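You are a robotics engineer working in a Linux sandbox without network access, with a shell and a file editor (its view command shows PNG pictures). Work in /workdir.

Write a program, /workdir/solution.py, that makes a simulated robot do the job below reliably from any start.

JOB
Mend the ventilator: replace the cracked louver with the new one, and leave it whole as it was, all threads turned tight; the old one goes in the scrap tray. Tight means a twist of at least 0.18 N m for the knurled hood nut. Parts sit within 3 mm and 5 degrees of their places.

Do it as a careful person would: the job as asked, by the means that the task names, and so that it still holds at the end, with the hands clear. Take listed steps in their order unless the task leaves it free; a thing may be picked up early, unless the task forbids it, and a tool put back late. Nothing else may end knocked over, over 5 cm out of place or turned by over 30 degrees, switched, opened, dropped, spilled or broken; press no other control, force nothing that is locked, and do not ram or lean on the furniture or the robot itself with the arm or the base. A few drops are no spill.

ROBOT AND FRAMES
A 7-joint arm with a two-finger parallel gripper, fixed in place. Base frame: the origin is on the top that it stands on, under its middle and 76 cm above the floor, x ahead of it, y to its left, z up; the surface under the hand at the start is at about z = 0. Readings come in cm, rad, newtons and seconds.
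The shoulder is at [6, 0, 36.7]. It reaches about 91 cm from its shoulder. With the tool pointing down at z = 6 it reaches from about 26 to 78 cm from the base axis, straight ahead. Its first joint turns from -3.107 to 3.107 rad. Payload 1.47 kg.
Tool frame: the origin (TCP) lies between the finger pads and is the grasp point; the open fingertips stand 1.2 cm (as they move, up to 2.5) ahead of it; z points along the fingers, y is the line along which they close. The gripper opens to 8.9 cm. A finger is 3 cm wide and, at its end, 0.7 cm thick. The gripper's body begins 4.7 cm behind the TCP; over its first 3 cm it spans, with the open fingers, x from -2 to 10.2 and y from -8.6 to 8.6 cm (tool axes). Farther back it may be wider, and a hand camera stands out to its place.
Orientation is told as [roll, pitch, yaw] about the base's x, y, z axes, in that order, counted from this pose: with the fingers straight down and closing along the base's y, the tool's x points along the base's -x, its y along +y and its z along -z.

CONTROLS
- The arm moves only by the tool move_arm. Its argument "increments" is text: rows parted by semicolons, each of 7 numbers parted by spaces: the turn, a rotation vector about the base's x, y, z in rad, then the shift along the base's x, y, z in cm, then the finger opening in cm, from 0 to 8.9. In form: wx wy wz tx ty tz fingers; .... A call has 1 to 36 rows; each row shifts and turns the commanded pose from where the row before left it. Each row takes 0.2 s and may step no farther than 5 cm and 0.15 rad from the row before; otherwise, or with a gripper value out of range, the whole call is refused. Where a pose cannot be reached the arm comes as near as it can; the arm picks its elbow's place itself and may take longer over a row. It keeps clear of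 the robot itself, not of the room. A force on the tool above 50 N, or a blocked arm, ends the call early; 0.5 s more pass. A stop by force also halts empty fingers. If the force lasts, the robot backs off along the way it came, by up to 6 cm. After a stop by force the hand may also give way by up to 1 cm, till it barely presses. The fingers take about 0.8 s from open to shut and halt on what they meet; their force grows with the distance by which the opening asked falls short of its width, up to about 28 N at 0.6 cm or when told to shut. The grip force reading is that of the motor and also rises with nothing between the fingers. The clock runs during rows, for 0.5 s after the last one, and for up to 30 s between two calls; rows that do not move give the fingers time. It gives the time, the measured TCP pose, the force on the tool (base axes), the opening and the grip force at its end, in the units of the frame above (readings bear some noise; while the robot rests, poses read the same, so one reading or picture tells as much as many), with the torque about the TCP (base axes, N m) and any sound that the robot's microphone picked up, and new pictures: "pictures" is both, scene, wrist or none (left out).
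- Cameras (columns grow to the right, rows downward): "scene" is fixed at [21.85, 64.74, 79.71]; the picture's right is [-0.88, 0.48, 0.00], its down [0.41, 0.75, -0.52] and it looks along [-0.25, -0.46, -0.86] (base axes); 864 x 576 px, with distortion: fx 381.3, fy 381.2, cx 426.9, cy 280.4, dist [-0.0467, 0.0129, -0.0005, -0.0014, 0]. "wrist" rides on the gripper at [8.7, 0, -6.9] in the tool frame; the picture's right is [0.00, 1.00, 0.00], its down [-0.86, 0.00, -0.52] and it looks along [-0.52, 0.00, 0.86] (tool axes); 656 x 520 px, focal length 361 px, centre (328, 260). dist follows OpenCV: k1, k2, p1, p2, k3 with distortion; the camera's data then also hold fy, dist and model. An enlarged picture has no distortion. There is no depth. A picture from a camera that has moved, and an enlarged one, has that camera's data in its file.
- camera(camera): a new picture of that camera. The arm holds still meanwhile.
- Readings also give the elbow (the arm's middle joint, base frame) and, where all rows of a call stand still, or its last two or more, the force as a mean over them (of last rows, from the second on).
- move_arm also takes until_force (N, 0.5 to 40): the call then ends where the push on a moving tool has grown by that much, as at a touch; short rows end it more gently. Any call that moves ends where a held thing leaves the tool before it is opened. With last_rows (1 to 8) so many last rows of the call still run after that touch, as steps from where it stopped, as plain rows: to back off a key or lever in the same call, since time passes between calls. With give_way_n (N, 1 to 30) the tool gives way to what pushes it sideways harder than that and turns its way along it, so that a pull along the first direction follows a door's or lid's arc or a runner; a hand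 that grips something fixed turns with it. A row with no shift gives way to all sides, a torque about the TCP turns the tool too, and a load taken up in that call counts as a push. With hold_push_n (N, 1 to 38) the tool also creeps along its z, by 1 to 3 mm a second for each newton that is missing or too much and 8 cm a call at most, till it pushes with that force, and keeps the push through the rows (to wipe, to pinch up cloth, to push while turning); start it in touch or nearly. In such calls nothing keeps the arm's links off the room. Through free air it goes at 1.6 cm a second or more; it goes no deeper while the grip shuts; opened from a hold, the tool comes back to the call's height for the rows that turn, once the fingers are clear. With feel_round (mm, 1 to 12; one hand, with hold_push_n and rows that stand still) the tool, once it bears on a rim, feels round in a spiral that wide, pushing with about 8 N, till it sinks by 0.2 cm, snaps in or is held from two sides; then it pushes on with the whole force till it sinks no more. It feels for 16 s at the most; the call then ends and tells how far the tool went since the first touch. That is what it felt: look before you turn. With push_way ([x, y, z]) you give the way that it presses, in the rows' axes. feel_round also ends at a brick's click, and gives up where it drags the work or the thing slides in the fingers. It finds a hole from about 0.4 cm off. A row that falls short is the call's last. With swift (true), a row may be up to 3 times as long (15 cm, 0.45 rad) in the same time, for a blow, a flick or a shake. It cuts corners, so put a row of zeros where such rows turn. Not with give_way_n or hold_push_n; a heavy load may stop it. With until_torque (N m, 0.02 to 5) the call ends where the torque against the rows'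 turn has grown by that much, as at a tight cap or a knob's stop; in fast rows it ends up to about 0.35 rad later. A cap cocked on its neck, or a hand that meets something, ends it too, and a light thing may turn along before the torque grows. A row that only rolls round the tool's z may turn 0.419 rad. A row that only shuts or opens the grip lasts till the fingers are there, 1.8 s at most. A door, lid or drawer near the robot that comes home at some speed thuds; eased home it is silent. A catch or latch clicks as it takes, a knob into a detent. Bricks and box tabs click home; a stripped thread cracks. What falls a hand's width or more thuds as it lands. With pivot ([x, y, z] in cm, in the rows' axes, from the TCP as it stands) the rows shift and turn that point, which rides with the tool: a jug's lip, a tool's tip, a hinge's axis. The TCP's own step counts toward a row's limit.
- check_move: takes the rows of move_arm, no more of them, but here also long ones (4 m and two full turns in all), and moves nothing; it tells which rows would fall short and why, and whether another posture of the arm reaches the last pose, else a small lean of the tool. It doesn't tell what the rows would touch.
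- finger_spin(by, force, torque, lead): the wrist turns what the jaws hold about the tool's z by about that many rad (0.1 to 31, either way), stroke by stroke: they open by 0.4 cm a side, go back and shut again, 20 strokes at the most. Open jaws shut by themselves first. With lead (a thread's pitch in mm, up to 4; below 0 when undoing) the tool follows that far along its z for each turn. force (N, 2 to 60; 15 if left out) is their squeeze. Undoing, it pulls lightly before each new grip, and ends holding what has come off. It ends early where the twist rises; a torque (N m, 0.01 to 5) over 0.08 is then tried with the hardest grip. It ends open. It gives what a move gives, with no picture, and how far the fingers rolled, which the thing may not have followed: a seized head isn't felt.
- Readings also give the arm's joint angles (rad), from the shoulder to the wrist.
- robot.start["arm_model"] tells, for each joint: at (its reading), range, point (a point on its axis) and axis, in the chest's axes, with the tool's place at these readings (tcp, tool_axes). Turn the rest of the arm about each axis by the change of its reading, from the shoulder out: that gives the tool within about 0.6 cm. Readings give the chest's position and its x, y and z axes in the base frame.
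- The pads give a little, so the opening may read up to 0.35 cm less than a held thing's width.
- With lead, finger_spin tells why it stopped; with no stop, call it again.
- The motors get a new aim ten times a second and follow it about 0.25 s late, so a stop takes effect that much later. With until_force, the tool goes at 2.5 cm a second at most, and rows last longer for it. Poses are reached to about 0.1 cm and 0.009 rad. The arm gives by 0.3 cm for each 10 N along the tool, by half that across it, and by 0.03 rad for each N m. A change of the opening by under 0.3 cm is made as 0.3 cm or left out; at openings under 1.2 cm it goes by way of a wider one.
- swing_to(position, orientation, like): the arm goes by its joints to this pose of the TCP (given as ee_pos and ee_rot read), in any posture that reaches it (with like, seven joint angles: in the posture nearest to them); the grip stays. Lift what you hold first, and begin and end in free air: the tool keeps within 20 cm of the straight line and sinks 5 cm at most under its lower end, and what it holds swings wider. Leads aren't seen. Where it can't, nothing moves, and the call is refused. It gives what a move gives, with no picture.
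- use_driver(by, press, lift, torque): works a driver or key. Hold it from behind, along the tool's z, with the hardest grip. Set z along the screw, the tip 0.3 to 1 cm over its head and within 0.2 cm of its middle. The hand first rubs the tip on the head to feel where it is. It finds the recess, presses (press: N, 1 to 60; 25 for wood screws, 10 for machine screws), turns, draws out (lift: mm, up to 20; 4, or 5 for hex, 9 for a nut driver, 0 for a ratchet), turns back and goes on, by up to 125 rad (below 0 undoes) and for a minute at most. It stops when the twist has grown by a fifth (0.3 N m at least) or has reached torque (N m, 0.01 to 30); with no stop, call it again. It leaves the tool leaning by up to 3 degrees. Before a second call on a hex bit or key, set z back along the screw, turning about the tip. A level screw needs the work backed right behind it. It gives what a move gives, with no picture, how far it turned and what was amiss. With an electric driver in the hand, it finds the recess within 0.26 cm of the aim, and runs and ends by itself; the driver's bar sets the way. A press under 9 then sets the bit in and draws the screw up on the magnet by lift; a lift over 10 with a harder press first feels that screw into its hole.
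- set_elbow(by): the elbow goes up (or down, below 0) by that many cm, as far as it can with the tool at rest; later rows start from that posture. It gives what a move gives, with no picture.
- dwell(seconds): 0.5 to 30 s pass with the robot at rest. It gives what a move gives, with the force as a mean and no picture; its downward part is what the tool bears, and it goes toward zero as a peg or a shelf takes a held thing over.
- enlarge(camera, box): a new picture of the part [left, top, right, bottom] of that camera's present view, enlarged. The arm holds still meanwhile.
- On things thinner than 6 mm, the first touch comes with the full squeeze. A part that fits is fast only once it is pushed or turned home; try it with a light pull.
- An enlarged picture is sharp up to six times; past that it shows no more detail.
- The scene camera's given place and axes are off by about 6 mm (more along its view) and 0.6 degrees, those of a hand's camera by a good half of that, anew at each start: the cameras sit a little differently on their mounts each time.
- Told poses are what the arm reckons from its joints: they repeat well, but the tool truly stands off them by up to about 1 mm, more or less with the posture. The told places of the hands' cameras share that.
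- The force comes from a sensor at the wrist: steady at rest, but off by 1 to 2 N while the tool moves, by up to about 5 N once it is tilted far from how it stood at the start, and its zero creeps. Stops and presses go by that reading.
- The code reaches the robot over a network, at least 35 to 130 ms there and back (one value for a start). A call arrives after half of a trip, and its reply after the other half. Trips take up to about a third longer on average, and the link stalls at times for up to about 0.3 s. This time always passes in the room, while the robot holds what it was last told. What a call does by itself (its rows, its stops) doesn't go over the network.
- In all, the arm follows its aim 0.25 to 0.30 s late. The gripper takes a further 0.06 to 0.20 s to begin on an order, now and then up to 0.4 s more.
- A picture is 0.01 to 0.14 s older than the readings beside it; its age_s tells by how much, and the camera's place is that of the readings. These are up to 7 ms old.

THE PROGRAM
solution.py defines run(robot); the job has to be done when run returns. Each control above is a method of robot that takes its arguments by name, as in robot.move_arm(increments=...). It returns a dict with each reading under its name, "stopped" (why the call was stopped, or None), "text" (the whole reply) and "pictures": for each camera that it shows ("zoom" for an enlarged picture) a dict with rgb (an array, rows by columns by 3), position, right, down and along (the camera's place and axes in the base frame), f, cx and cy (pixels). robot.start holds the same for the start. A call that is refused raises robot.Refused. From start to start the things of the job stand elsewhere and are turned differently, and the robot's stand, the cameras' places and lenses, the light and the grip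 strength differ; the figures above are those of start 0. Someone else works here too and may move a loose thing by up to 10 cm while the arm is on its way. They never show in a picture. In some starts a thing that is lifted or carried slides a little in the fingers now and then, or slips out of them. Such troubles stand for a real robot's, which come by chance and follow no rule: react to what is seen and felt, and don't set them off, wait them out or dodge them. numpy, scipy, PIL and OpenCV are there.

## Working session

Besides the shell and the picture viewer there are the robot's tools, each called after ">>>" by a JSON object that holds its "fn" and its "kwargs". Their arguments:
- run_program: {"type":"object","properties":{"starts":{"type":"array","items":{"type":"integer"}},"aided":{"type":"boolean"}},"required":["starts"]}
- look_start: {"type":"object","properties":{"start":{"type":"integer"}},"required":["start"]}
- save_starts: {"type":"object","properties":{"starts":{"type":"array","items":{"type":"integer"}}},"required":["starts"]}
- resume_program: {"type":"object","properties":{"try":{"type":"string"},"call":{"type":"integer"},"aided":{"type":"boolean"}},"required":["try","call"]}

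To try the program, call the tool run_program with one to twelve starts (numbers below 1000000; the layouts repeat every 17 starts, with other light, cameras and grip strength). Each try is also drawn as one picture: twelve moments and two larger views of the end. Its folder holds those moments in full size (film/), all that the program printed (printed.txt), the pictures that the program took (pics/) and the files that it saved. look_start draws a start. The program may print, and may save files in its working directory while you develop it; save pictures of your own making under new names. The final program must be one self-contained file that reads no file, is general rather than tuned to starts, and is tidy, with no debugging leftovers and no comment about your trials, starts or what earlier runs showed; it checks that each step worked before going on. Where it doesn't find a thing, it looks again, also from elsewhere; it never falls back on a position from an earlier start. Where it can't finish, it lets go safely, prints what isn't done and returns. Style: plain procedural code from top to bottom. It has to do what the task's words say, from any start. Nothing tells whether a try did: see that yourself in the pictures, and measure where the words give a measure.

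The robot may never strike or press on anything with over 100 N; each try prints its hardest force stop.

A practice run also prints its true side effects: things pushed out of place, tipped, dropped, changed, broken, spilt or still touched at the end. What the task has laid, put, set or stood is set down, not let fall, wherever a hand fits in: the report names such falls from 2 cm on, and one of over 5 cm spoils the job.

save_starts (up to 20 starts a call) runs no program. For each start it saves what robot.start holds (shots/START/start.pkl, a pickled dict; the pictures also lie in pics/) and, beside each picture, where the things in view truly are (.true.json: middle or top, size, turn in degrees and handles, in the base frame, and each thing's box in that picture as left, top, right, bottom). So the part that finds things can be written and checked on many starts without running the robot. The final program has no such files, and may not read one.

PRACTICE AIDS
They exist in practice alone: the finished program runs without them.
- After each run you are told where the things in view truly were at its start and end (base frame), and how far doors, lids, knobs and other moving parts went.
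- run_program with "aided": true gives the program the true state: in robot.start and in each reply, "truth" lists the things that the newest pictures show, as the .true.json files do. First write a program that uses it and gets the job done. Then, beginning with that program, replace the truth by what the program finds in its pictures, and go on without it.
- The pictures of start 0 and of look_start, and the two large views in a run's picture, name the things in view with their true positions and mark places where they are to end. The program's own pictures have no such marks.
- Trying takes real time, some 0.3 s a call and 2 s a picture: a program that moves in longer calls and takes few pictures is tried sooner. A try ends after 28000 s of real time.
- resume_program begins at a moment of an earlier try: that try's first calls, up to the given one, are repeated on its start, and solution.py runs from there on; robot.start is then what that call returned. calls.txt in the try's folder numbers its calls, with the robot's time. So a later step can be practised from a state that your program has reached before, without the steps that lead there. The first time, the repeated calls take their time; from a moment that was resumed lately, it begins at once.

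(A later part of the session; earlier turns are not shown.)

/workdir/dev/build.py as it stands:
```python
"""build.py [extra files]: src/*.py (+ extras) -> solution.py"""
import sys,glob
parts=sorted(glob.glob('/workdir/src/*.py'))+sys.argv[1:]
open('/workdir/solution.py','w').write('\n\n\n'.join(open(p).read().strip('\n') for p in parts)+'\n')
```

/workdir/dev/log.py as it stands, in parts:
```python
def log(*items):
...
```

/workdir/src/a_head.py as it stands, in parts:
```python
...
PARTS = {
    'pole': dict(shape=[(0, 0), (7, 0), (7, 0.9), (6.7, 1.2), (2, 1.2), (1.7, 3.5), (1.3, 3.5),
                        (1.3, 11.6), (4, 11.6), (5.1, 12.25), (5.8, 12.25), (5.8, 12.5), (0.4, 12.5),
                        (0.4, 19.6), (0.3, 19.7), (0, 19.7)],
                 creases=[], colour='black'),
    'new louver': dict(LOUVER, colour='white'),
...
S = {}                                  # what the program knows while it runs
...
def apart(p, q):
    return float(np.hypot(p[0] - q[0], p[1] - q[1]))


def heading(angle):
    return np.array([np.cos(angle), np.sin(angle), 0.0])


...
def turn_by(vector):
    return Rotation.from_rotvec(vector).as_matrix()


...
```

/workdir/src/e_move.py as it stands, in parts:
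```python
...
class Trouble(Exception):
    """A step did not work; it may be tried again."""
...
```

>>> {"fn": "run_program", "kwargs": {"starts": [4,12,130], "aided": true}}

```text
start 4: the program ran to its end; ended at 292 s after 171 calls; force stops 0; side effects: none; picture: runs/043_start4/film.png
truly, at the start (base frame, cm): cover pole middle [56.0, 9.5, 9.9], turned -114.0 degrees; louver middle [45.3, 19.0, 1.7], turned 111.0 degrees; rain hood middle [56.0, 9.5, 16.9], turned -114.0 degrees; knurled hood nut middle [56.0, 9.5, 19.7], turned -114.0 degrees; cracked louver middle [56.0, 9.5, 14.2], turned -114.0 degrees; scrap tray top [58.3, 31.5, 0.4], turned -135.0 degrees; cover pole leaflet middle [28.5, -22.0, 13.3], turned -142.0 degrees
truly, at the end (base frame, cm): cover pole middle [56.0, 9.5, 9.9], turned -114.0 degrees; louver middle [40.1, 20.0, 1.7], turned -93.0 degrees; rain hood middle [56.0, 9.5, 16.9], turned -114.0 degrees; knurled hood nut middle [56.0, 9.5, 19.7], turned -114.0 degrees; cracked louver middle [56.0, 9.5, 14.2], turned -114.0 degrees; scrap tray top [58.3, 31.5, 0.4], turned -135.0 degrees; scrap tray middle [58.3, 31.5, 1.4], turned -135.0 degrees
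upright True ('new louver', array([45.29364256, 18.86504869,  0.        ]), array([0., 0., 1.])) [([45.3, 19.0, 1.7], 0)]
upright True ('new louver', array([45.3007441 , 18.97709432,  0.13154169]), array([-0.00191734, -0.00309439,  0.99999337])) [([45.3, 19.0, 1.7], 0)]
flipped ('new louver', array([38.00277972, 29.96731044,  0.        ]), array([0., 0., 1.])) [] 156.4
righted ('new louver', array([39.96661083, 19.90500463,  0.        ]), array([0., 0., 1.])) [([40.1, 20.0, 1.7], 0)] 289.2
Stopped: experiment over. Not done: take the nut off; take the hood off; put the cracked louver in the scrap tray; put the new louver on; put the hood on; screw the nut on tight.

start 12: the program ran to its end; ended at 313 s after 170 calls; force stops 0; side effects: none; picture: runs/043_start12/film.png
truly, at the start (base frame, cm): cover pole middle [49.3, 21.9, 9.9], turned -120.0 degrees; louver middle [28.1, 21.6, 1.7], turned -66.0 degrees; rain hood middle [49.3, 21.9, 16.9], turned -120.0 degrees; knurled hood nut middle [49.3, 21.9, 19.7], turned -120.0 degrees; cracked louver middle [49.3, 21.9, 14.2], turned -120.0 degrees; scrap tray top [54.8, 42.1, 0.4], turned -135.0 degrees; scrap tray middle [54.8, 42.1, 1.4], turned -135.0 degrees
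truly, at the end (base frame, cm): cover pole middle [49.3, 21.9, 9.9], turned -120.0 degrees; louver middle [32.1, 30.0, 1.7], turned -125.0 degrees; rain hood middle [49.3, 21.9, 16.9], turned -120.0 degrees; knurled hood nut middle [49.3, 21.9, 19.7], turned -120.0 degrees; cracked louver middle [49.3, 21.9, 14.2], turned -120.0 degrees; scrap tray top [54.8, 42.1, 0.4], turned -135.0 degrees; scrap tray middle [54.8, 42.1, 1.4], turned -135.0 degrees
upright True ('new louver', array([28.0492371, 21.6872169,  0.       ]), array([0., 0., 1.])) [([28.1, 21.6, 1.7], 0)]
upright True ('new louver', array([28.05671617, 21.68114307,  0.        ]), array([0., 0., 1.])) [([28.1, 21.6, 1.7], 0)]
flipped ('new louver', array([36.01619597, 36.05505979,  0.        ]), array([0., 0., 1.])) [([36.0, 36.0, 1.7], 180)] 170.6
righted ('new louver', array([32.03619746, 29.98744692,  0.        ]), array([0., 0., 1.])) [([32.1, 30.0, 1.7], 0)] 309.5
Stopped: experiment over. Not done: take the nut off; take the hood off; put the cracked louver in the scrap tray; put the new louver on; put the hood on; screw the nut on tight.

start 130: the program ran to its end; ended at 314 s after 175 calls; force stops 0; side effects: none; picture: runs/043_start130/film.png
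truly, at the start (base frame, cm): cover pole middle [53.2, 16.3, 9.9], turned -120.0 degrees; louver middle [27.0, 21.9, 1.7], turned -7.0 degrees; rain hood middle [53.2, 16.3, 16.9], turned -120.0 degrees; knurled hood nut middle [53.2, 16.3, 19.7], turned -120.0 degrees; cracked louver middle [53.2, 16.3, 14.2], turned -120.0 degrees; scrap tray top [61.9, 35.0, 0.4], turned -135.0 degrees
truly, at the end (base frame, cm): cover pole middle [53.2, 16.3, 9.9], turned -120.0 degrees; louver middle [36.0, 24.1, 1.7], turned -59.0 degrees; rain hood middle [53.2, 16.3, 16.9], turned -120.0 degrees; knurled hood nut middle [53.2, 16.3, 19.7], turned -120.0 degrees; cracked louver middle [53.2, 16.3, 14.2], turned -120.0 degrees; scrap tray top [61.9, 35.0, 0.4], turned -135.0 degrees
upright True ('new louver', array([26.93767008, 21.91332557,  0.        ]), array([0., 0., 1.])) [([27.0, 21.9, 1.7], 0)]
upright True ('new louver', array([26.9157674 , 21.93764954,  0.        ]), array([0., 0., 1.])) [([27.0, 21.9, 1.7], 0)]
flipped ('new louver', array([38.00544403, 27.9928151 ,  0.        ]), array([0., 0., 1.])) [] 161.8
righted ('new louver', array([36.00693962, 24.04660937,  0.        ]), array([0., 0., 1.])) [([36.0, 24.1, 1.7], 0)] 311.1
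Stopped: experiment over. Not done: take the nut off; take the hood off; put the cracked louver in the scrap tray; put the new louver on; put the hood on; screw the nut on tight.
```

```bash
cd /workdir && python3 dev/build.py dev/log.py && cp -r src /tmp/src_044
```

```text
(no output)
```

>>> {"fn": "run_program", "kwargs": {"starts": [125,129,136,137,138,139,140,141,142,143,144,145]}}

```text
start 125: the program ran to its end; ended at 598 s after 280 calls; force stops 0; side effects: none; picture: runs/044_start125/film.png
truly, at the start (base frame, cm): cover pole middle [48.2, 26.2, 9.9], turned -139.0 degrees; louver middle [32.4, 35.8, 1.7], turned 49.0 degrees; rain hood middle [48.2, 26.2, 16.9], turned -139.0 degrees; knurled hood nut middle [48.2, 26.2, 19.7], turned -139.0 degrees; cracked louver middle [48.2, 26.2, 14.2], turned -139.0 degrees; scrap tray top [58.3, 38.5, 0.4], turned -135.0 degrees; cover pole leaflet middle [35.9, -7.4, 13.3], turned -121.0 degrees
truly, at the end (base frame, cm): cover pole middle [48.2, 26.2, 9.9], turned -139.0 degrees; rain hood middle [48.1, 26.3, 16.9], turned -143.0 degrees; knurled hood nut middle [48.2, 26.2, 19.7], turned 66.0 degrees; cracked louver middle [58.2, 38.7, 2.1], turned 171.0 degrees; scrap tray top [58.3, 38.5, 0.4], turned -135.0 degrees; scrap tray middle [58.3, 38.5, 1.4], turned -135.0 degrees
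Trying again: the hood left the fingers
Trying again: the hood is not where it was
Trying again: the hood left the fingers
The ventilator is mended.

start 129: the program ran to its end; ended at 470 s after 238 calls; force stops 0; side effects: none; picture: runs/044_start129/film.png
truly, at the start (base frame, cm): cover pole middle [52.3, -17.8, 9.9], turned 179.0 degrees; louver middle [48.8, 10.4, 1.7], turned 41.0 degrees; rain hood middle [52.3, -17.8, 16.9], turned 179.0 degrees; knurled hood nut middle [52.3, -17.8, 19.7], turned 179.0 degrees; cracked louver middle [52.3, -17.8, 14.2], turned 179.0 degrees; scrap tray top [68.5, -14.0, 0.4], turned -180.0 degrees; cover pole leaflet middle [20.6, -27.2, 13.3], turned -166.0 degrees
truly, at the end (base frame, cm): cover pole middle [52.4, -17.8, 9.9], turned 179.0 degrees; louver middle [52.4, -17.7, 14.2], turned -158.0 degrees; rain hood middle [52.5, -17.8, 16.9], turned 177.0 degrees; knurled hood nut middle [52.4, -17.8, 19.7], turned 13.0 degrees; cracked louver middle [68.5, -13.9, 2.1], turned 132.0 degrees; scrap tray top [68.5, -14.0, 0.4], turned 180.0 degrees; scrap tray middle [68.5, -14.0, 1.4], turned 180.0 degrees; cover pole leaflet middle [20.6, -27.2, 13.3], turned -166.0 degrees
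The ventilator is mended.

start 136: the program ran to its end; ended at 445 s after 214 calls; force stops 0; side effects: none; picture: runs/044_start136/film.png
truly, at the start (base frame, cm): cover pole middle [54.7, 26.6, 9.9], turned -140.0 degrees; louver middle [36.0, 36.2, 1.7], turned -143.0 degrees; rain hood middle [54.8, 26.6, 16.9], turned -140.0 degrees; knurled hood nut middle [54.7, 26.6, 19.7], turned -140.0 degrees; cracked louver middle [54.8, 26.6, 14.2], turned -140.0 degrees; scrap tray top [58.3, 45.6, 0.4], turned -135.0 degrees; cover pole leaflet middle [28.9, -10.9, 13.3], turned -128.0 degrees
truly, at the end (base frame, cm): cover pole middle [54.8, 26.7, 9.9], turned -140.0 degrees; rain hood middle [54.8, 26.7, 16.9], turned -174.0 degrees; knurled hood nut middle [54.8, 26.7, 19.7], turned 53.0 degrees; cracked louver middle [58.2, 45.7, 2.1], turned 172.0 degrees; scrap tray top [58.3, 45.6, 0.4], turned -135.0 degrees; scrap tray middle [58.3, 45.6, 1.4], turned -135.0 degrees; blue canvas swatch middle [74.0, 5.4, 1.5], turned 135.0 degrees
The ventilator is mended.

start 137: the program ran to its end; ended at 436 s after 219 calls; force stops 0; side effects: none; picture: runs/044_start137/film.png
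truly, at the start (base frame, cm): cover pole middle [33.8, -35.3, 9.9], turned 15.0 degrees; louver middle [56.9, -50.6, 1.7], turned 139.0 degrees; rain hood middle [33.8, -35.3, 16.9], turned 15.0 degrees; knurled hood nut middle [33.8, -35.3, 19.7], turned 15.0 degrees; cracked louver middle [33.8, -35.3, 14.2], turned 15.0 degrees; scrap tray top [16.5, -41.0, 0.4], turned 0.0 degrees
truly, at the end (base frame, cm): cover pole middle [33.8, -35.3, 9.9], turned 15.0 degrees; louver middle [33.8, -35.4, 14.2], turned 97.0 degrees; rain hood middle [33.8, -35.4, 16.9], turned 15.0 degrees; knurled hood nut middle [33.8, -35.3, 19.7], turned -153.0 degrees; cracked louver middle [16.4, -40.8, 2.1], turned 3.0 degrees; scrap tray top [16.5, -41.0, 0.4], turned 0.0 degrees; scrap tray middle [16.5, -41.0, 1.4], turned 0.0 degrees
The ventilator is mended.

start 138: the program ran to its end; ended at 470 s after 224 calls; force stops 0; side effects: none; picture: runs/044_start138/film.png
truly, at the start (base frame, cm): cover pole middle [52.9, 24.8, 9.9], turned -130.0 degrees; louver middle [47.4, 40.0, 1.7], turned -58.0 degrees; rain hood middle [52.9, 24.8, 16.9], turned -130.0 degrees; knurled hood nut middle [52.9, 24.8, 19.7], turned -130.0 degrees; cracked louver middle [52.9, 24.8, 14.2], turned -130.0 degrees; scrap tray top [58.3, 45.6, 0.4], turned -135.0 degrees
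truly, at the end (base frame, cm): cover pole middle [52.9, 24.8, 9.9], turned -130.0 degrees; louver middle [53.0, 24.8, 14.2], turned -75.0 degrees; rain hood middle [53.0, 24.9, 16.9], turned -130.0 degrees; knurled hood nut middle [52.9, 24.8, 19.7], turned 65.0 degrees; cracked louver middle [58.2, 45.6, 2.1], turned -168.0 degrees; scrap tray top [58.3, 45.6, 0.4], turned -135.0 degrees; scrap tray middle [58.3, 45.6, 1.4], turned -135.0 degrees; blue canvas swatch middle [74.0, 5.4, 1.5], turned 135.0 degrees
The ventilator is mended.

start 139: the program ran to its end; ended at 472 s after 226 calls; force stops 0; side effects: none; picture: runs/044_start139/film.png
truly, at the start (base frame, cm): cover pole middle [45.0, 25.2, 9.9], turned -126.0 degrees; louver middle [25.8, 17.6, 1.7], turned -16.0 degrees; rain hood middle [45.0, 25.2, 16.9], turned -126.0 degrees; knurled hood nut middle [45.0, 25.2, 19.7], turned -126.0 degrees; cracked louver middle [45.0, 25.2, 14.2], turned -126.0 degrees; scrap tray top [61.9, 35.0, 0.4], turned -135.0 degrees; cover pole leaflet middle [32.5, -16.7, 13.3], turned -141.0 degrees
truly, at the end (base frame, cm): cover pole middle [45.0, 25.2, 9.9], turned -126.0 degrees; louver middle [45.0, 25.2, 14.2], turned -25.0 degrees; rain hood middle [45.0, 25.3, 16.9], turned -130.0 degrees; knurled hood nut middle [45.0, 25.2, 19.7], turned -28.0 degrees; cracked louver middle [61.8, 35.0, 2.1], turned -169.0 degrees; scrap tray top [61.9, 35.0, 0.4], turned -135.0 degrees; scrap tray middle [61.9, 35.0, 1.4], turned -135.0 degrees
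The ventilator is mended.

start 140: the program ran to its end; ended at 441 s after 218 calls; force stops 0; side effects: none; picture: runs/044_start140/film.png
truly, at the start (base frame, cm): cover pole middle [56.0, 9.5, 9.9], turned -114.0 degrees; louver middle [45.3, 19.0, 1.7], turned 111.0 degrees; rain hood middle [56.0, 9.5, 16.9], turned -114.0 degrees; knurled hood nut middle [56.0, 9.5, 19.7], turned -114.0 degrees; cracked louver middle [56.0, 9.5, 14.2], turned -114.0 degrees; scrap tray top [58.3, 31.5, 0.4], turned -135.0 degrees
truly, at the end (base frame, cm): cover pole middle [56.1, 9.6, 9.9], turned -114.0 degrees; louver middle [56.1, 9.6, 14.2], turned 107.0 degrees; rain hood middle [56.1, 9.5, 16.9], turned -114.0 degrees; knurled hood nut middle [56.1, 9.6, 19.7], turned 77.0 degrees; cracked louver middle [58.4, 31.5, 2.1], turned -135.0 degrees; scrap tray top [58.3, 31.5, 0.4], turned -135.0 degrees; scrap tray middle [58.3, 31.5, 1.4], turned -135.0 degrees; blue canvas swatch middle [74.0, -8.7, 1.5], turned 135.0 degrees; teal canvas swatch middle [80.0, -2.7, 1.5], turned 135.0 degrees; grey canvas swatch middle [68.0, -14.7, 1.5], turned 135.0 degrees; swatch rest middle [77.1, -5.7, 0.7], turned 135.0 degrees
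The ventilator is mended.

start 141: the program ran to its end; ended at 450 s after 216 calls; force stops 0; side effects: none; picture: runs/044_start141/film.png
truly, at the start (base frame, cm): cover pole middle [41.7, 33.3, 9.9], turned 78.0 degrees; louver middle [53.2, 50.5, 1.7], turned 1.0 degrees; rain hood middle [41.7, 33.3, 16.9], turned 78.0 degrees; knurled hood nut middle [41.7, 33.3, 19.7], turned 78.0 degrees; cracked louver middle [41.7, 33.3, 14.2], turned 78.0 degrees; scrap tray top [51.0, 16.5, 0.4], turned 90.0 degrees; blue canvas swatch middle [11.5, 33.8, 1.5], turned 0.0 degrees; grey canvas swatch middle [11.5, 42.3, 1.5], turned 0.0 degrees; teal canvas swatch middle [11.5, 25.3, 1.5], turned 0.0 degrees; swatch rest middle [11.5, 29.5, 0.7], turned 0.0 degrees
truly, at the end (base frame, cm): cover pole middle [41.8, 33.4, 9.9], turned 78.0 degrees; rain hood middle [41.8, 33.4, 16.9], turned 78.0 degrees; knurled hood nut middle [41.8, 33.4, 19.7], turned -89.0 degrees; cracked louver middle [50.6, 16.5, 2.1], turned 63.0 degrees; scrap tray top [51.0, 16.5, 0.4], turned 90.0 degrees; scrap tray middle [51.0, 16.5, 1.4], turned 90.0 degrees
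The ventilator is mended.

start 142: the program ran to its end; ended at 446 s after 212 calls; force stops 0; side effects: none; picture: runs/044_start142/film.png
truly, at the start (base frame, cm): cover pole middle [48.2, 26.2, 9.9], turned -139.0 degrees; louver middle [32.4, 35.8, 1.7], turned 49.0 degrees; rain hood middle [48.2, 26.2, 16.9], turned -139.0 degrees; knurled hood nut middle [48.2, 26.2, 19.7], turned -139.0 degrees; scrap tray top [58.3, 38.5, 0.4], turned -135.0 degrees; cover pole leaflet middle [35.9, -7.4, 13.3], turned -121.0 degrees
truly, at the end (base frame, cm): cover pole middle [48.2, 26.3, 9.9], turned -140.0 degrees; rain hood middle [48.2, 26.3, 16.9], turned -94.0 degrees; knurled hood nut middle [48.2, 26.3, 19.7], turned 51.0 degrees; cracked louver middle [58.2, 38.5, 2.1], turned 170.0 degrees; scrap tray top [58.3, 38.5, 0.4], turned -135.0 degrees; scrap tray middle [58.3, 38.5, 1.4], turned -135.0 degrees
The ventilator is mended.

start 143: the program ran to its end; ended at 448 s after 226 calls; force stops 0; side effects: none; picture: runs/044_start143/film.png
truly, at the start (base frame, cm): cover pole middle [54.5, -7.8, 9.9], turned 164.0 degrees; louver middle [59.2, -29.3, 1.7], turned -30.0 degrees; rain hood middle [54.5, -7.8, 16.9], turned 164.0 degrees; knurled hood nut middle [54.5, -7.8, 19.7], turned 164.0 degrees; cracked louver middle [54.5, -7.8, 14.2], turned 164.0 degrees; scrap tray top [73.5, -19.0, 0.4], turned 180.0 degrees; cover pole leaflet middle [15.9, -36.2, 13.3], turned 179.0 degrees
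truly, at the end (base frame, cm): cover pole middle [54.5, -7.8, 9.9], turned 164.0 degrees; rain hood middle [54.5, -7.9, 16.9], turned 163.0 degrees; knurled hood nut middle [54.5, -7.8, 19.7], turned -4.0 degrees; cracked louver middle [73.6, -19.0, 2.1], turned 116.0 degrees; scrap tray top [73.5, -19.0, 0.4], turned 180.0 degrees; scrap tray middle [73.5, -19.0, 1.4], turned 180.0 degrees
Trying again: the nut is not where it was
The ventilator is mended.

start 144: the program ran to its end; ended at 537 s after 264 calls; force stops 0; side effects: none; picture: runs/044_start144/film.png
truly, at the start (base frame, cm): cover pole middle [9.3, 50.1, 9.9], turned -99.0 degrees; louver middle [22.7, 47.7, 1.7], turned -22.0 degrees; rain hood middle [9.3, 50.1, 16.9], turned -99.0 degrees; knurled hood nut middle [9.3, 50.1, 19.7], turned -99.0 degrees; scrap tray top [14.0, 68.5, 0.4], turned -90.0 degrees
truly, at the end (base frame, cm): cover pole middle [9.4, 50.1, 9.9], turned -99.0 degrees; rain hood middle [9.4, 50.0, 16.9], turned -145.0 degrees; knurled hood nut middle [9.4, 50.1, 19.7], turned 94.0 degrees; cracked louver middle [13.8, 68.5, 2.1], turned -154.0 degrees; scrap tray top [14.0, 68.5, 0.4], turned -90.0 degrees; scrap tray middle [14.0, 68.5, 1.4], turned -90.0 degrees
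Trying again: the new louver left the fingers
The ventilator is mended.

start 145: the program ran to its end; ended at 439 s after 218 calls; force stops 0; side effects: none; picture: runs/044_start145/film.png
truly, at the start (base frame, cm): cover pole middle [45.7, 23.2, 9.9], turned -110.0 degrees; louver middle [23.8, 35.0, 1.7], turned -109.0 degrees; rain hood middle [45.7, 23.2, 16.9], turned -110.0 degrees; knurled hood nut middle [45.7, 23.2, 19.7], turned -110.0 degrees; scrap tray top [54.8, 42.1, 0.4], turned -135.0 degrees
truly, at the end (base frame, cm): cover pole middle [45.8, 23.2, 9.9], turned -110.0 degrees; rain hood middle [45.8, 23.3, 16.9], turned -132.0 degrees; knurled hood nut middle [45.8, 23.2, 19.7], turned 81.0 degrees; cracked louver middle [54.7, 42.2, 2.1], turned -159.0 degrees; scrap tray top [54.8, 42.1, 0.4], turned -135.0 degrees; scrap tray middle [54.8, 42.1, 1.4], turned -135.0 degrees
The ventilator is mended.
```

```bash
cd /workdir; for d in runs/044_*; do echo "== $d: $(grep ' tight' $d/log.txt | awk '{printf "%s ",$3}') | askew $(grep ' stroke' $d/log.txt | awk '{printf "%s ",$3}') | rod $(grep 'find rod' $d/log.txt | wc -l) $(grep 'on rod' $d/log.txt | tail -1 | awk '{print $NF}')"; grep -E 'wary|SWING|SOUND|TROUBLE|slats|draw out' $d/log.txt | cut -c1-150; done; cat runs/044_start136/printed.txt
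```

```text
== runs/044_start125: 0.19 0.18 0.28 0.37 0.41  | askew 0.07 0.18 0.12 0.09 0.07 0.06 0.04 0.03 0.02  | rod 3 18.47
204 SOUND heard: thud
204 TROUBLE the hood left the fingers [29.98 21.97 16.30] 0.00 stopped in row 14: the held thing left the tool; the commanded pose is now the measured
248 TROUBLE the hood is not where it was [30.01 22.16 9.40] 5.80 
288 SOUND heard: thud
288 TROUBLE the hood left the fingers [29.97 21.97 16.29] 0.00 stopped in row 5: the held thing left the tool; the commanded pose is now the measured 
== runs/044_start129: 0.14 0.18 0.25 0.30 0.34 0.39  | askew 0.06 0.06 0.07 0.08 0.09 0.09 0.09 0.10 0.10  | rod 3 18.46
== runs/044_start136: 0.14 0.18 0.25 0.25 0.34 0.42  | askew 0.18 0.15 0.13 0.11 0.09 0.08 0.08 0.07  | rod 3 18.48
== runs/044_start137: 0.18 0.22 0.23 0.25 0.20 0.22 0.30 0.32 0.39  | askew 0.00 0.02 0.03 0.04 0.04 0.05 0.06 0.07  | rod 3 18.49
== runs/044_start138: 0.15 0.24 0.28 0.31 0.28 0.23 0.20 0.27 0.37 0.40  | askew 0.09 0.09 0.07 0.06 0.05 0.05 0.04 0.04 0.04  | rod 3 18.48
== runs/044_start139: 0.21 0.20 0.28 0.31 0.24 0.20 0.15 0.30 0.32 0.39  | askew 0.01 0.01 0.01 0.01 0.01 0.01 0.01 0.01  | rod 3 18.47
== runs/044_start140: 0.19 0.24 0.19 0.36 0.34 0.41  | askew 0.01 0.12 0.09 0.08 0.07 0.07 0.06 0.06 0.06  | rod 3 18.45
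== runs/044_start141: 0.14 0.21 0.16 0.26 0.37 0.34  | askew 0.02 0.00 0.00 0.02 0.02 0.03 0.02 0.02  | rod 3 18.51
== runs/044_start142: 0.34 0.36 0.42  | askew 0.04 0.02 0.01 0.00 0.01 0.00 0.00 0.00  | rod 3 18.46
== runs/044_start143: 0.14 0.19 0.18 0.29 0.34 0.33  | askew 0.38 0.72 0.73 0.73 0.73 0.74 0.73 0.74  | rod 3 18.51
306 TROUBLE the nut is not where it was [42.04 5.97 7.77] 6.08 
== runs/044_start144: 0.24 0.29 0.34 0.42  | askew 0.08 0.01 0.01 0.03 0.04 0.06 0.06 0.06 0.07  | rod 3 18.44
256 TROUBLE the new louver left the fingers [-3.89 38.39 6.90] 4.28 stopped in row 3: the held thing left the tool; the commanded pose is now the meas
304 slats 6.23 [0.00 0.00 1.00]
== runs/044_start145: 0.14 0.15 0.26 0.31 0.34  | askew 0.03 0.00 0.00 0.01 0.01 0.01 0.02 0.01 0.01  | rod 3 18.46
The ventilator is mended.
```

View /workdir/runs/044_start125/film.png

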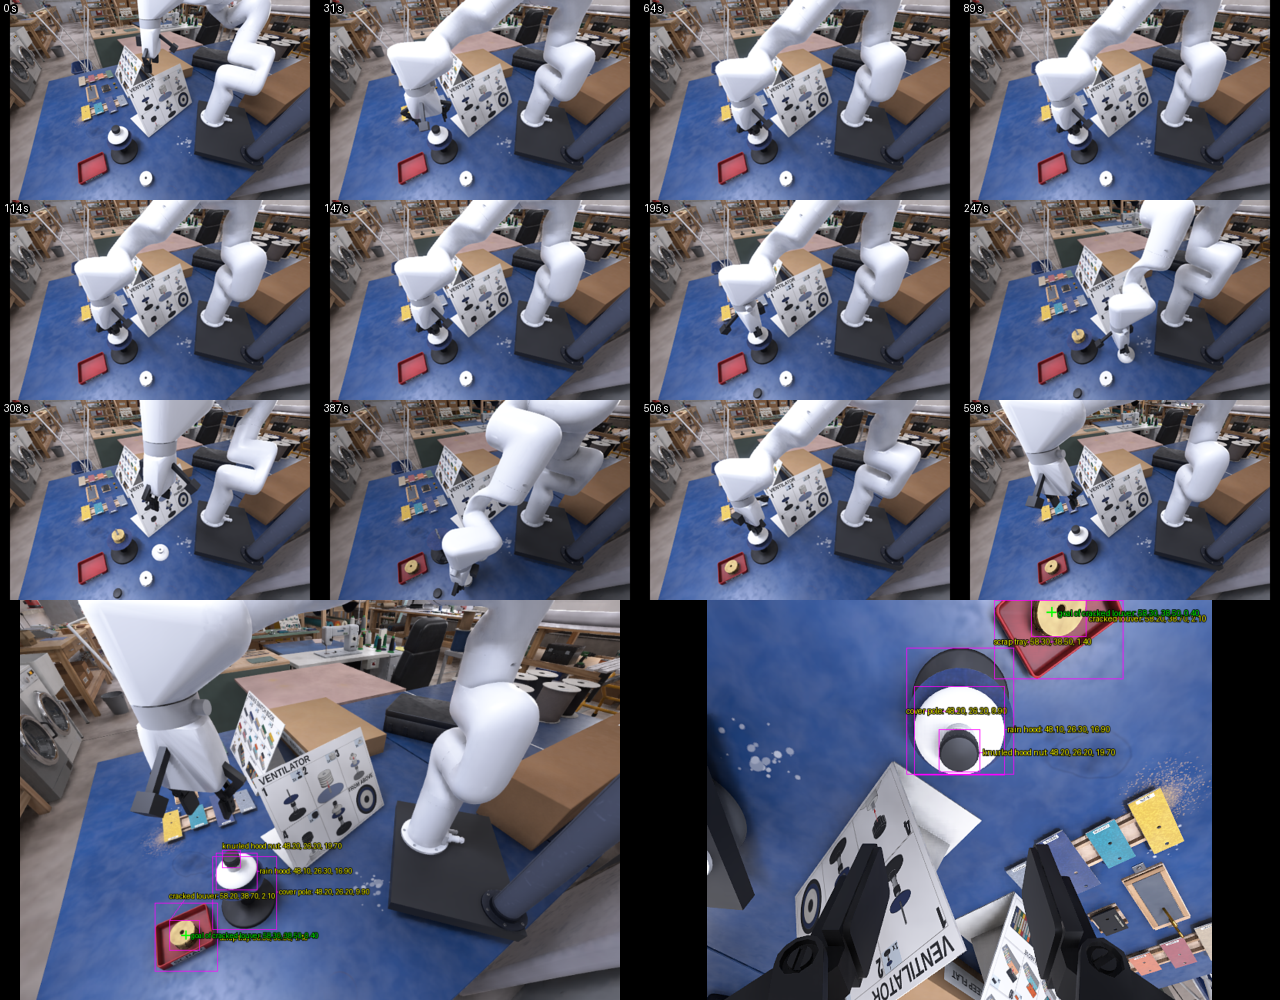

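```bash
cd /workdir && cat > dev/x_chaos.py <<'E'
TRUE = {'nut': 'knurled hood nut', 'hood': 'rain hood', 'new louver': 'louver', 'cracked louver': 'cracked louver'}
_follow = follow
CHAOS = dict(rng=None, left={})
def follow(poses, opening=None, **options):
    name = S['held']
    if CHAOS['rng'] is None:
        import time
        CHAOS['rng'] = np.random.default_rng(int(time.time() * 1000) % 2 ** 31)
    rng = CHAOS['rng']
    key = name, S.get('brought')
    if name and name not in S['on'] and not options and len(poses) >= 4 and CHAOS['left'].setdefault(key, 1) and name in DROPS and rng.random() < 0.7:
        CHAOS['left'][key] -= 1
        k = int(rng.integers(0, len(poses) - 1))
        if k:
            _follow(poses[:k])
        tip = heading(rng.uniform(0, 6.3)) * rng.uniform(0, 0.35)
        p, a = S['aim']
        if p[2] > 8 and (apart(p, S['pole']) > 7 or p[2] > 25):
            _follow([(p, turn_by(tip * t / 3) @ a) for t in (1, 2, 3)])
            ahead = [(p + 0.7 * (q - p), S['aim'][1]) for q, b in poses[k:k + 3]]
        else:
            ahead = [(p + 0.7 * (q - p), a) for q, b in poses[k:k + 3]]
        S['held'] = None
        _follow(ahead, PARTS[name]['width'] + 0.8)
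        _follow([S['aim']] * 8, 0.0)
        S['held'] = name
        seen = [(x['centre'], x.get('tilt')) for c in ('scene', 'wrist') for x in S['robot'].camera(camera=c).get('truth', []) if x['name'] == TRUE[name]][:1]
        print('DROP', name, 't %.0f' % S['reading']['clock'], 'at', p.round(0), 'from pole %.0f' % apart(p, S['pole']), seen)
        log('DROP', name, p, seen)
        raise Trouble('the %s left the fingers' % name)
    return _follow(poses, opening, **options)
DROPS = list(TRUE)
E
python3 dev/build.py dev/log.py dev/x_chaos.py
```

```text
(no output)
```

>>> {"fn": "run_program", "kwargs": {"starts": [0,1,2,3,4,5,6,7,8,9,10,11], "aided": true}}

```text
start 0: the program ran to its end; ended at 1021 s after 488 calls; force stops 0; side effects: none; picture: runs/045_start0/film.png
truly, at the start (base frame, cm): cover pole middle [54.7, 26.6, 9.9], turned -140.0 degrees; louver middle [36.0, 36.2, 1.7], turned -143.0 degrees; rain hood middle [54.7, 26.6, 16.9], turned -140.0 degrees; knurled hood nut middle [54.7, 26.6, 19.7], turned -140.0 degrees; scrap tray top [58.3, 45.6, 0.4], turned -135.0 degrees
truly, at the end (base frame, cm): cover pole middle [54.8, 26.6, 9.9], turned -140.0 degrees; rain hood middle [54.8, 26.6, 16.9], turned -155.0 degrees; knurled hood nut middle [54.8, 26.6, 19.7], turned 53.0 degrees; cracked louver middle [58.9, 45.5, 2.1], turned 122.0 degrees; scrap tray top [58.7, 45.7, 0.4], turned -134.0 degrees; scrap tray middle [58.7, 45.7, 1.4], turned -134.0 degrees; blue canvas swatch middle [74.0, 5.4, 1.5], turned 135.0 degrees
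DROP nut t 179 at [42. 26. 26.] from pole 12 [([15.3, 23.2, 1.2], 180)]
Trying again: the nut left the fingers
Trying again: the nut left the fingers
DROP cracked louver t 459 at [55. 27. 27.] from pole 0 [([59.7, 45.0, 2.1], 0)]
Trying again: the cracked louver left the fingers
DROP new louver t 535 at [36. 36.  3.] from pole 21 [([35.9, 36.4, 1.7], 0)]
Trying again: the new louver left the fingers
Trying again: the new louver left the fingers
Trying again: the hood is not where it was
DROP nut t 808 at [36. 24.  5.] from pole 19 [([37.9, 22.6, 1.5], 41)]
Trying again: the nut left the fingers
The ventilator is mended.

start 1: the program ran to its end; ended at 748 s after 276 calls; force stops 0; side effects: wj hood nut on the floor; picture: runs/045_start1/film.png
truly, at the start (base frame, cm): cover pole middle [33.8, -35.3, 9.9], turned 15.0 degrees; louver middle [57.0, -50.6, 1.7], turned 139.0 degrees; rain hood middle [33.8, -35.3, 16.9], turned 15.0 degrees; knurled hood nut middle [33.8, -35.3, 19.7], turned 15.0 degrees; scrap tray top [16.5, -41.0, 0.4], turned 0.0 degrees; scrap tray middle [16.5, -41.0, 1.4], turned 0.0 degrees
truly, at the end (base frame, cm): cover pole middle [33.8, -35.3, 9.9], turned 15.0 degrees; louver middle [57.0, -50.6, 1.7], turned 139.0 degrees; rain hood middle [33.8, -35.3, 16.9], turned 15.0 degrees; scrap tray top [16.5, -41.0, 0.4], turned 0.0 degrees; scrap tray middle [16.5, -41.0, 1.4], turned 0.0 degrees
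DROP nut t 170 at [ 33. -39.  26.] from pole 4 [([7.7, -46.8, -74.3], 90)]
Trying again: the nut left the fingers
Stopped: the nut is not to be seen. Not done: take the nut off; take the hood off; put the cracked louver in the scrap tray; put the new louver on; put the hood on; screw the nut on tight.

start 2: the program ran to its end; ended at 876 s after 407 calls; force stops 0; side effects: none; picture: runs/045_start2/film.png
truly, at the start (base frame, cm): cover pole middle [52.9, 24.8, 9.9], turned -130.0 degrees; louver middle [47.4, 40.0, 1.7], turned -58.0 degrees; rain hood middle [52.9, 24.8, 16.9], turned -130.0 degrees; knurled hood nut middle [52.9, 24.8, 19.7], turned -130.0 degrees; cracked louver middle [52.9, 24.8, 14.2], turned -130.0 degrees; scrap tray top [58.3, 45.6, 0.4], turned -135.0 degrees
truly, at the end (base frame, cm): cover pole middle [52.9, 24.8, 9.9], turned -130.0 degrees; louver middle [52.9, 24.8, 14.2], turned -77.0 degrees; rain hood middle [52.9, 24.8, 16.9], turned -136.0 degrees; knurled hood nut middle [52.9, 24.8, 19.7], turned -174.0 degrees; cracked louver middle [58.3, 45.6, 2.1], turned -31.0 degrees; scrap tray top [58.3, 45.6, 0.4], turned -135.0 degrees; scrap tray middle [58.3, 45.6, 1.4], turned -135.0 degrees; blue canvas swatch middle [74.0, 5.4, 1.5], turned 135.0 degrees
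DROP nut t 174 at [36. 34. 20.] from pole 19 [([41.7, 29.9, 1.2], 180)]
Trying again: the nut left the fingers
DROP hood t 344 at [34. 48. 28.] from pole 30 [([34.0, 47.6, 1.6], 0)]
Trying again: the hood left the fingers
DROP cracked louver t 432 at [58. 40. 27.] from pole 16 [([40.3, 51.5, 1.7], 180)]
Trying again: the cracked louver left the fingers
DROP new louver t 511 at [47. 40.  3.] from pole 16 [([47.8, 39.7, 1.7], 0)]
Trying again: the new louver left the fingers
Trying again: the hood is not where it was
DROP hood t 609 at [29. 46.  7.] from pole 32 [([29.4, 46.2, 1.6], 0)]
Trying again: the hood left the fingers
DROP nut t 690 at [36. 34.  4.] from pole 19 [([36.4, 33.3, 1.2], 0)]
Trying again: the nut left the fingers
The ventilator is mended.

start 3: the program ran to its end; ended at 1423 s after 531 calls; force stops 0; side effects: none; picture: runs/045_start3/film.png
truly, at the start (base frame, cm): cover pole middle [45.0, 25.2, 9.9], turned -126.0 degrees; louver middle [25.8, 17.6, 1.7], turned -16.0 degrees; rain hood middle [45.0, 25.2, 16.9], turned -126.0 degrees; knurled hood nut middle [45.0, 25.2, 19.7], turned -126.0 degrees; cracked louver middle [45.0, 25.2, 14.2], turned -126.0 degrees; scrap tray top [61.9, 35.0, 0.4], turned -135.0 degrees
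truly, at the end (base frame, cm): cover pole middle [45.0, 25.2, 9.9], turned -125.0 degrees; louver middle [25.8, 17.6, 1.7], turned -16.0 degrees; rain hood middle [76.2, -1.4, 3.3], turned -142.0 degrees; knurled hood nut middle [28.2, 33.9, 1.2], turned 86.0 degrees; cracked louver middle [45.0, 25.3, 14.2], turned -125.0 degrees; scrap tray top [61.9, 35.0, 0.4], turned -135.0 degrees; swatch book leaflet middle [77.2, -37.4, 13.3], turned 135.0 degrees; grey canvas swatch middle [71.6, -11.2, 1.5], turned 135.0 degrees; cover pole leaflet middle [32.5, -16.7, 13.3], turned -141.0 degrees; brass binding nut middle [84.8, -24.8, 0.7], turned 135.0 degrees; blue canvas swatch middle [77.6, -5.2, 1.5], turned 134.0 degrees
DROP nut t 192 at [28. 34. 22.] from pole 19 []
Trying again: the nut left the fingers
Trying again: the nut is not where it was set down
DROP hood t 689 at [49. 22. 28.] from pole 5 [([76.2, -1.4, 3.3], 0)]
Trying again: the hood left the fingers
Stopped: the hood is not to be seen. Not done: take the hood off; put the cracked louver in the scrap tray; put the new louver on; put the hood on; screw the nut on tight.

start 4: the program ran to its end; ended at 819 s after 300 calls; force stops 0; side effects: wj hood nut on the floor; picture: runs/045_start4/film.png
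truly, at the start (base frame, cm): cover pole middle [56.0, 9.5, 9.9], turned -114.0 degrees; louver middle [45.3, 19.0, 1.7], turned 111.0 degrees; rain hood middle [56.0, 9.5, 16.9], turned -114.0 degrees; knurled hood nut middle [56.0, 9.5, 19.7], turned -114.0 degrees; cracked louver middle [56.0, 9.5, 14.2], turned -114.0 degrees; scrap tray top [58.3, 31.5, 0.4], turned -135.0 degrees; cover pole leaflet middle [28.5, -22.0, 13.3], turned -142.0 degrees
truly, at the end (base frame, cm): cover pole middle [56.1, 9.5, 9.9], turned -113.0 degrees; louver middle [45.3, 19.0, 1.7], turned 111.0 degrees; rain hood middle [56.1, 9.5, 16.9], turned -114.0 degrees; cracked louver middle [56.1, 9.5, 14.2], turned -114.0 degrees; scrap tray top [58.3, 31.5, 0.4], turned -135.0 degrees; grey canvas swatch middle [68.0, -14.7, 1.5], turned 135.0 degrees; blue canvas swatch middle [74.0, -8.7, 1.5], turned 135.0 degrees; swatch rest middle [77.1, -5.7, 0.7], turned 135.0 degrees; teal canvas swatch middle [80.0, -2.7, 1.5], turned 135.0 degrees; scrap tray middle [58.3, 31.5, 1.4], turned -135.0 degrees
DROP nut t 174 at [54. 13. 26.] from pole 4 [([107.0, 52.4, -74.3], 90)]
Trying again: the nut left the fingers
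Stopped: the nut is not to be seen. Not done: take the nut off; take the hood off; put the cracked louver in the scrap tray; put the new louver on; put the hood on; screw the nut on tight.

start 5: the program ran to its end; ended at 1002 s after 500 calls; force stops 0; side effects: none; picture: runs/045_start5/film.png
truly, at the start (base frame, cm): cover pole middle [41.7, 33.3, 9.9], turned 78.0 degrees; louver middle [53.2, 50.5, 1.7], turned 1.0 degrees; rain hood middle [41.7, 33.3, 16.9], turned 78.0 degrees; knurled hood nut middle [41.7, 33.3, 19.7], turned 78.0 degrees; cracked louver middle [41.7, 33.3, 14.2], turned 78.0 degrees; scrap tray top [51.0, 16.5, 0.4], turned 90.0 degrees; scrap tray middle [51.0, 16.5, 1.4], turned 90.0 degrees
truly, at the end (base frame, cm): cover pole middle [41.7, 33.4, 9.9], turned 78.0 degrees; louver middle [41.7, 33.5, 14.2], turned 72.0 degrees; rain hood middle [41.7, 33.5, 16.9], turned 86.0 degrees; knurled hood nut middle [41.7, 33.4, 19.7], turned -73.0 degrees; cracked louver middle [51.1, 16.6, 2.1], turned 122.0 degrees; scrap tray top [51.1, 16.4, 0.4], turned 90.0 degrees; scrap tray middle [51.1, 16.4, 1.4], turned 90.0 degrees
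DROP nut t 170 at [53. 33. 26.] from pole 12 []
Trying again: the nut left the fingers
DROP hood t 318 at [68. 16. 20.] from pole 32 [([68.1, 16.2, 1.6], 0)]
Trying again: the hood left the fingers
DROP cracked louver t 404 at [51. 17. 22.] from pole 19 [([62.8, 4.7, 2.7], 90)]
Trying again: the cracked louver left the fingers
DROP new louver t 519 at [43. 36. 26.] from pole 3 [([46.5, 40.8, 2.4], 164)]
Trying again: the new louver left the fingers
DROP hood t 667 at [68. 16.  7.] from pole 32 [([68.0, 16.1, 1.6], 0)]
Trying again: the hood left the fingers
DROP nut t 751 at [54. 33. 26.] from pole 12 []
Trying again: the nut left the fingers
The ventilator is mended.

start 6: the program ran to its end; ended at 1096 s after 465 calls; force stops 0; side effects: none; picture: runs/045_start6/film.png
truly, at the start (base frame, cm): cover pole middle [48.2, 26.2, 9.9], turned -139.0 degrees; louver middle [32.4, 35.8, 1.7], turned 49.0 degrees; rain hood middle [48.2, 26.2, 16.9], turned -139.0 degrees; knurled hood nut middle [48.2, 26.2, 19.7], turned -139.0 degrees; cracked louver middle [48.2, 26.2, 14.2], turned -139.0 degrees; scrap tray top [58.3, 38.5, 0.4], turned -135.0 degrees; cover pole leaflet middle [35.9, -7.4, 13.3], turned -121.0 degrees
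truly, at the end (base frame, cm): cover pole middle [48.2, 26.4, 9.9], turned -141.0 degrees; louver middle [48.2, 26.4, 14.2], turned 81.0 degrees; rain hood middle [48.2, 26.4, 16.9], turned 106.0 degrees; knurled hood nut middle [48.2, 26.4, 19.7], turned 56.0 degrees; cracked louver middle [58.5, 38.6, 2.1], turned 170.0 degrees; scrap tray top [58.5, 38.5, 0.4], turned -133.0 degrees; scrap tray middle [58.5, 38.5, 1.4], turned -133.0 degrees
DROP hood t 199 at [50. 26. 28.] from pole 2 [([52.7, 45.9, 3.0], 19)]
Trying again: the hood left the fingers
DROP cracked louver t 595 at [48. 26. 26.] from pole 0 [([48.2, 26.2, 14.2], 0)]
Trying again: the cracked louver left the fingers
DROP new louver t 666 at [32. 36.  3.] from pole 19 [([32.2, 37.7, 1.7], 0)]
Trying again: the new louver left the fingers
DROP hood t 770 at [30. 22.  4.] from pole 19 [([30.0, 22.0, 1.6], 0)]
Trying again: the hood left the fingers
Trying again: the hood left the fingers
DROP nut t 902 at [42. 44.  4.] from pole 19 [([42.6, 43.7, 1.2], 0)]
Trying again: the nut left the fingers
The ventilator is mended.

start 7: the program ran to its end; ended at 920 s after 446 calls; force stops 0; side effects: none; picture: runs/045_start7/film.png
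truly, at the start (base frame, cm): cover pole middle [54.5, -7.8, 9.9], turned 164.0 degrees; louver middle [59.2, -29.3, 1.7], turned -30.0 degrees; rain hood middle [54.5, -7.8, 16.9], turned 164.0 degrees; knurled hood nut middle [54.5, -7.8, 19.7], turned 164.0 degrees; scrap tray top [73.5, -19.0, 0.4], turned 180.0 degrees
truly, at the end (base frame, cm): cover pole middle [54.5, -7.8, 9.9], turned 163.0 degrees; rain hood middle [54.6, -7.8, 16.9], turned 155.0 degrees; knurled hood nut middle [54.5, -7.8, 19.7], turned 80.0 degrees; cracked louver middle [73.8, -18.8, 2.1], turned -115.0 degrees; scrap tray top [73.7, -19.1, 0.4], turned 179.0 degrees; scrap tray middle [73.7, -19.1, 1.4], turned 179.0 degrees
DROP nut t 172 at [48.  1. 26.] from pole 11 []
Trying again: the nut left the fingers
DROP cracked louver t 357 at [ 62. -11.  27.] from pole 8 [([63.9, -11.7, 1.7], 180)]
Trying again: the cracked louver left the fingers
DROP new louver t 472 at [ 59. -23.  26.] from pole 16 [([60.8, -17.9, 2.7], 90)]
Trying again: the new louver left the fingers
Trying again: there is no room for the hand at the new louver
Trying again: the new louver left the fingers
DROP hood t 661 at [66.  8.  6.] from pole 20 [([66.3, 8.1, 1.6], 0)]
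Trying again: the hood left the fingers
DROP nut t 739 at [42.  6.  3.] from pole 19 [([42.0, 5.9, 1.2], 0)]
Trying again: the nut left the fingers
The ventilator is mended.

start 8: the program ran to its end; ended at 250 s after 329 calls; force stops 0; side effects: none; picture: runs/045_start8/film.png
truly, at the start (base frame, cm): cover pole middle [9.3, 50.1, 9.9], turned -99.0 degrees; louver middle [22.7, 47.7, 1.7], turned -22.0 degrees; rain hood middle [9.3, 50.1, 16.9], turned -99.0 degrees; knurled hood nut middle [9.3, 50.1, 19.7], turned -99.0 degrees; scrap tray top [14.0, 68.5, 0.4], turned -90.0 degrees
truly, at the end (base frame, cm): 
DROP hood t 191 at [ 8. 52. 28.] from pole 3 []
Trying again: the hood left the fingers
Trying again: there is no room for the hand at the hood
Trying again: there is no room for the hand at the hood
Trying again: there is no room for the hand at the hood
Trying again: there is no room for the hand at the hood
Trying again: there is no room for the hand at the hood
Trying again: there is no room for the hand at the hood
Trying again: there is no room for the hand at the hood
Trying again: there is no room for the hand at the hood
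Trying again: there is no room for the hand at the hood
Stopped: the hood could not be brought to its place. Not done: take the hood off; put the cracked louver in the scrap tray; put the new louver on; put the hood on; screw the nut on tight.

start 9: the program ran to its end; ended at 716 s after 330 calls; force stops 0; side effects: none; picture: runs/045_start9/film.png
truly, at the start (base frame, cm): cover pole middle [45.7, 23.2, 9.9], turned -110.0 degrees; louver middle [23.8, 35.0, 1.7], turned -109.0 degrees; rain hood middle [45.7, 23.2, 16.9], turned -110.0 degrees; knurled hood nut middle [45.7, 23.2, 19.7], turned -110.0 degrees; scrap tray top [54.8, 42.1, 0.4], turned -135.0 degrees
truly, at the end (base frame, cm): cover pole middle [45.7, 23.2, 9.9], turned -110.0 degrees; rain hood middle [45.8, 23.2, 16.9], turned -143.0 degrees; knurled hood nut middle [45.7, 23.2, 19.7], turned 40.0 degrees; cracked louver middle [54.7, 42.2, 2.1], turned -145.0 degrees; scrap tray top [54.8, 42.1, 0.4], turned -135.0 degrees; scrap tray middle [54.8, 42.1, 1.4], turned -135.0 degrees
DROP nut t 174 at [37. 39. 26.] from pole 18 [([35.8, 38.5, 1.5], 41)]
Trying again: the nut left the fingers
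DROP new louver t 347 at [24. 35.  4.] from pole 25 [([23.4, 35.1, 1.7], 0)]
Trying again: the new louver left the fingers
DROP hood t 440 at [40. 54.  6.] from pole 31 [([39.8, 54.0, 1.6], 0)]
Trying again: the hood left the fingers
DROP nut t 530 at [36. 40.  3.] from pole 20 [([36.0, 40.5, 1.2], 0)]
Trying again: the nut left the fingers
The ventilator is mended.

start 10: the program ran to its end; ended at 448 s after 228 calls; force stops 0; side effects: wj louvre old was dropped, not set down; picture: runs/045_start10/film.png
truly, at the start (base frame, cm): cover pole middle [52.3, -17.8, 9.9], turned 179.0 degrees; louver middle [48.8, 10.4, 1.7], turned 41.0 degrees; rain hood middle [52.3, -17.8, 16.9], turned 179.0 degrees; knurled hood nut middle [52.3, -17.8, 19.7], turned 179.0 degrees; cracked louver middle [52.3, -17.8, 14.2], turned 179.0 degrees; scrap tray top [68.5, -14.0, 0.4], turned -180.0 degrees; cover pole leaflet middle [20.6, -27.2, 13.3], turned -166.0 degrees
truly, at the end (base frame, cm): cover pole middle [52.3, -17.8, 9.9], turned 179.0 degrees; louver middle [48.8, 10.4, 1.7], turned 41.0 degrees; rain hood middle [56.0, 0.0, 1.6], turned 156.0 degrees; knurled hood nut middle [43.9, -2.0, 1.2], turned -83.0 degrees; cracked louver middle [68.5, -14.8, 2.1], turned 73.0 degrees; scrap tray top [70.7, -14.5, 0.4], turned 179.0 degrees; scrap tray middle [70.7, -14.5, 1.4], turned 179.0 degrees
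DROP hood t 193 at [56. -5. 28.] from pole 13 [([55.5, -6.6, 1.6], 0)]
Trying again: the hood left the fingers
DROP cracked louver t 280 at [ 68. -14.  18.] from pole 17 [([66.3, -14.3, 2.1], 0)]
Trying again: the cracked louver left the fingers
Trying again: the fingers met something on their way to the cracked louver
Trying again: the fingers met something on their way to the cracked louver
Trying again: the fingers met something on their way to the cracked louver
Trying again: the fingers met something on their way to the cracked louver
Trying again: the fingers met something on their way to the cracked louver
Trying again: the fingers met something on their way to the cracked louver
Trying again: the fingers met something on their way to the cracked louver
Trying again: the fingers met something on their way to the cracked louver
Trying again: the fingers met something on their way to the cracked louver
Stopped: the cracked louver could not be brought to its place. Not done: put the cracked louver in the scrap tray; put the new louver on; put the hood on; screw the nut on tight.

start 11: the program ran to its end; ended at 659 s after 353 calls; force stops 0; side effects: wj hood nut is still touched; picture: runs/045_start11/film.png
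truly, at the start (base frame, cm): cover pole middle [53.2, 16.3, 9.9], turned -120.0 degrees; louver middle [27.0, 21.9, 1.7], turned -7.0 degrees; rain hood middle [53.2, 16.3, 16.9], turned -120.0 degrees; knurled hood nut middle [53.2, 16.3, 19.7], turned -120.0 degrees; cracked louver middle [53.2, 16.3, 14.2], turned -120.0 degrees; scrap tray top [61.9, 35.0, 0.4], turned -135.0 degrees; cover pole leaflet middle [33.5, -21.3, 13.3], turned -121.0 degrees; grey canvas swatch middle [71.6, -11.2, 1.5], turned 135.0 degrees
truly, at the end (base frame, cm): cover pole middle [53.2, 16.3, 9.9], turned -120.0 degrees; louver middle [53.3, 16.3, 14.2], turned -31.0 degrees; rain hood middle [53.2, 16.3, 16.9], turned -5.0 degrees; knurled hood nut middle [40.0, 29.8, 36.4], turned -41.0 degrees; cracked louver middle [61.8, 35.1, 2.1], turned -149.0 degrees; scrap tray top [61.9, 35.0, 0.4], turned -135.0 degrees; scrap tray middle [61.9, 35.0, 1.4], turned -135.0 degrees
DROP hood t 193 at [52. 24. 28.] from pole 8 [([56.3, 65.4, 1.6], 0)]
Trying again: the hood left the fingers
DROP cracked louver t 315 at [53. 16. 27.] from pole 0 [([46.1, 33.2, 1.7], 0)]
Trying again: the cracked louver left the fingers
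DROP hood t 424 at [38. 44.  6.] from pole 32 [([37.9, 43.9, 1.6], 0)]
Trying again: the hood left the fingers
DROP nut t 509 at [46. 25. 26.] from pole 11 []
Trying again: the nut left the fingers
Trying again: the arm cannot be unwound: it found no way there; nothing moved
Trying again: the arm cannot be unwound: it found no way there; nothing moved
Trying again: the arm cannot be unwound: it found no way there; nothing moved
Trying again: the arm cannot be unwound: it found no way there; nothing moved
Trying again: the arm cannot be unwound: it found no way there; nothing moved
Trying again: the arm cannot be unwound: it found no way there; nothing moved
Trying again: the arm cannot be unwound: it found no way there; nothing moved
Trying again: the arm cannot be unwound: it found no way there; nothing moved
Trying again: the arm cannot be unwound: it found no way there; nothing moved
Stopped: the nut could not be brought to its place. Not done: screw the nut on tight.
The hand could not be taken clear: the arm cannot be unwound: it found no way there; nothing moved
```

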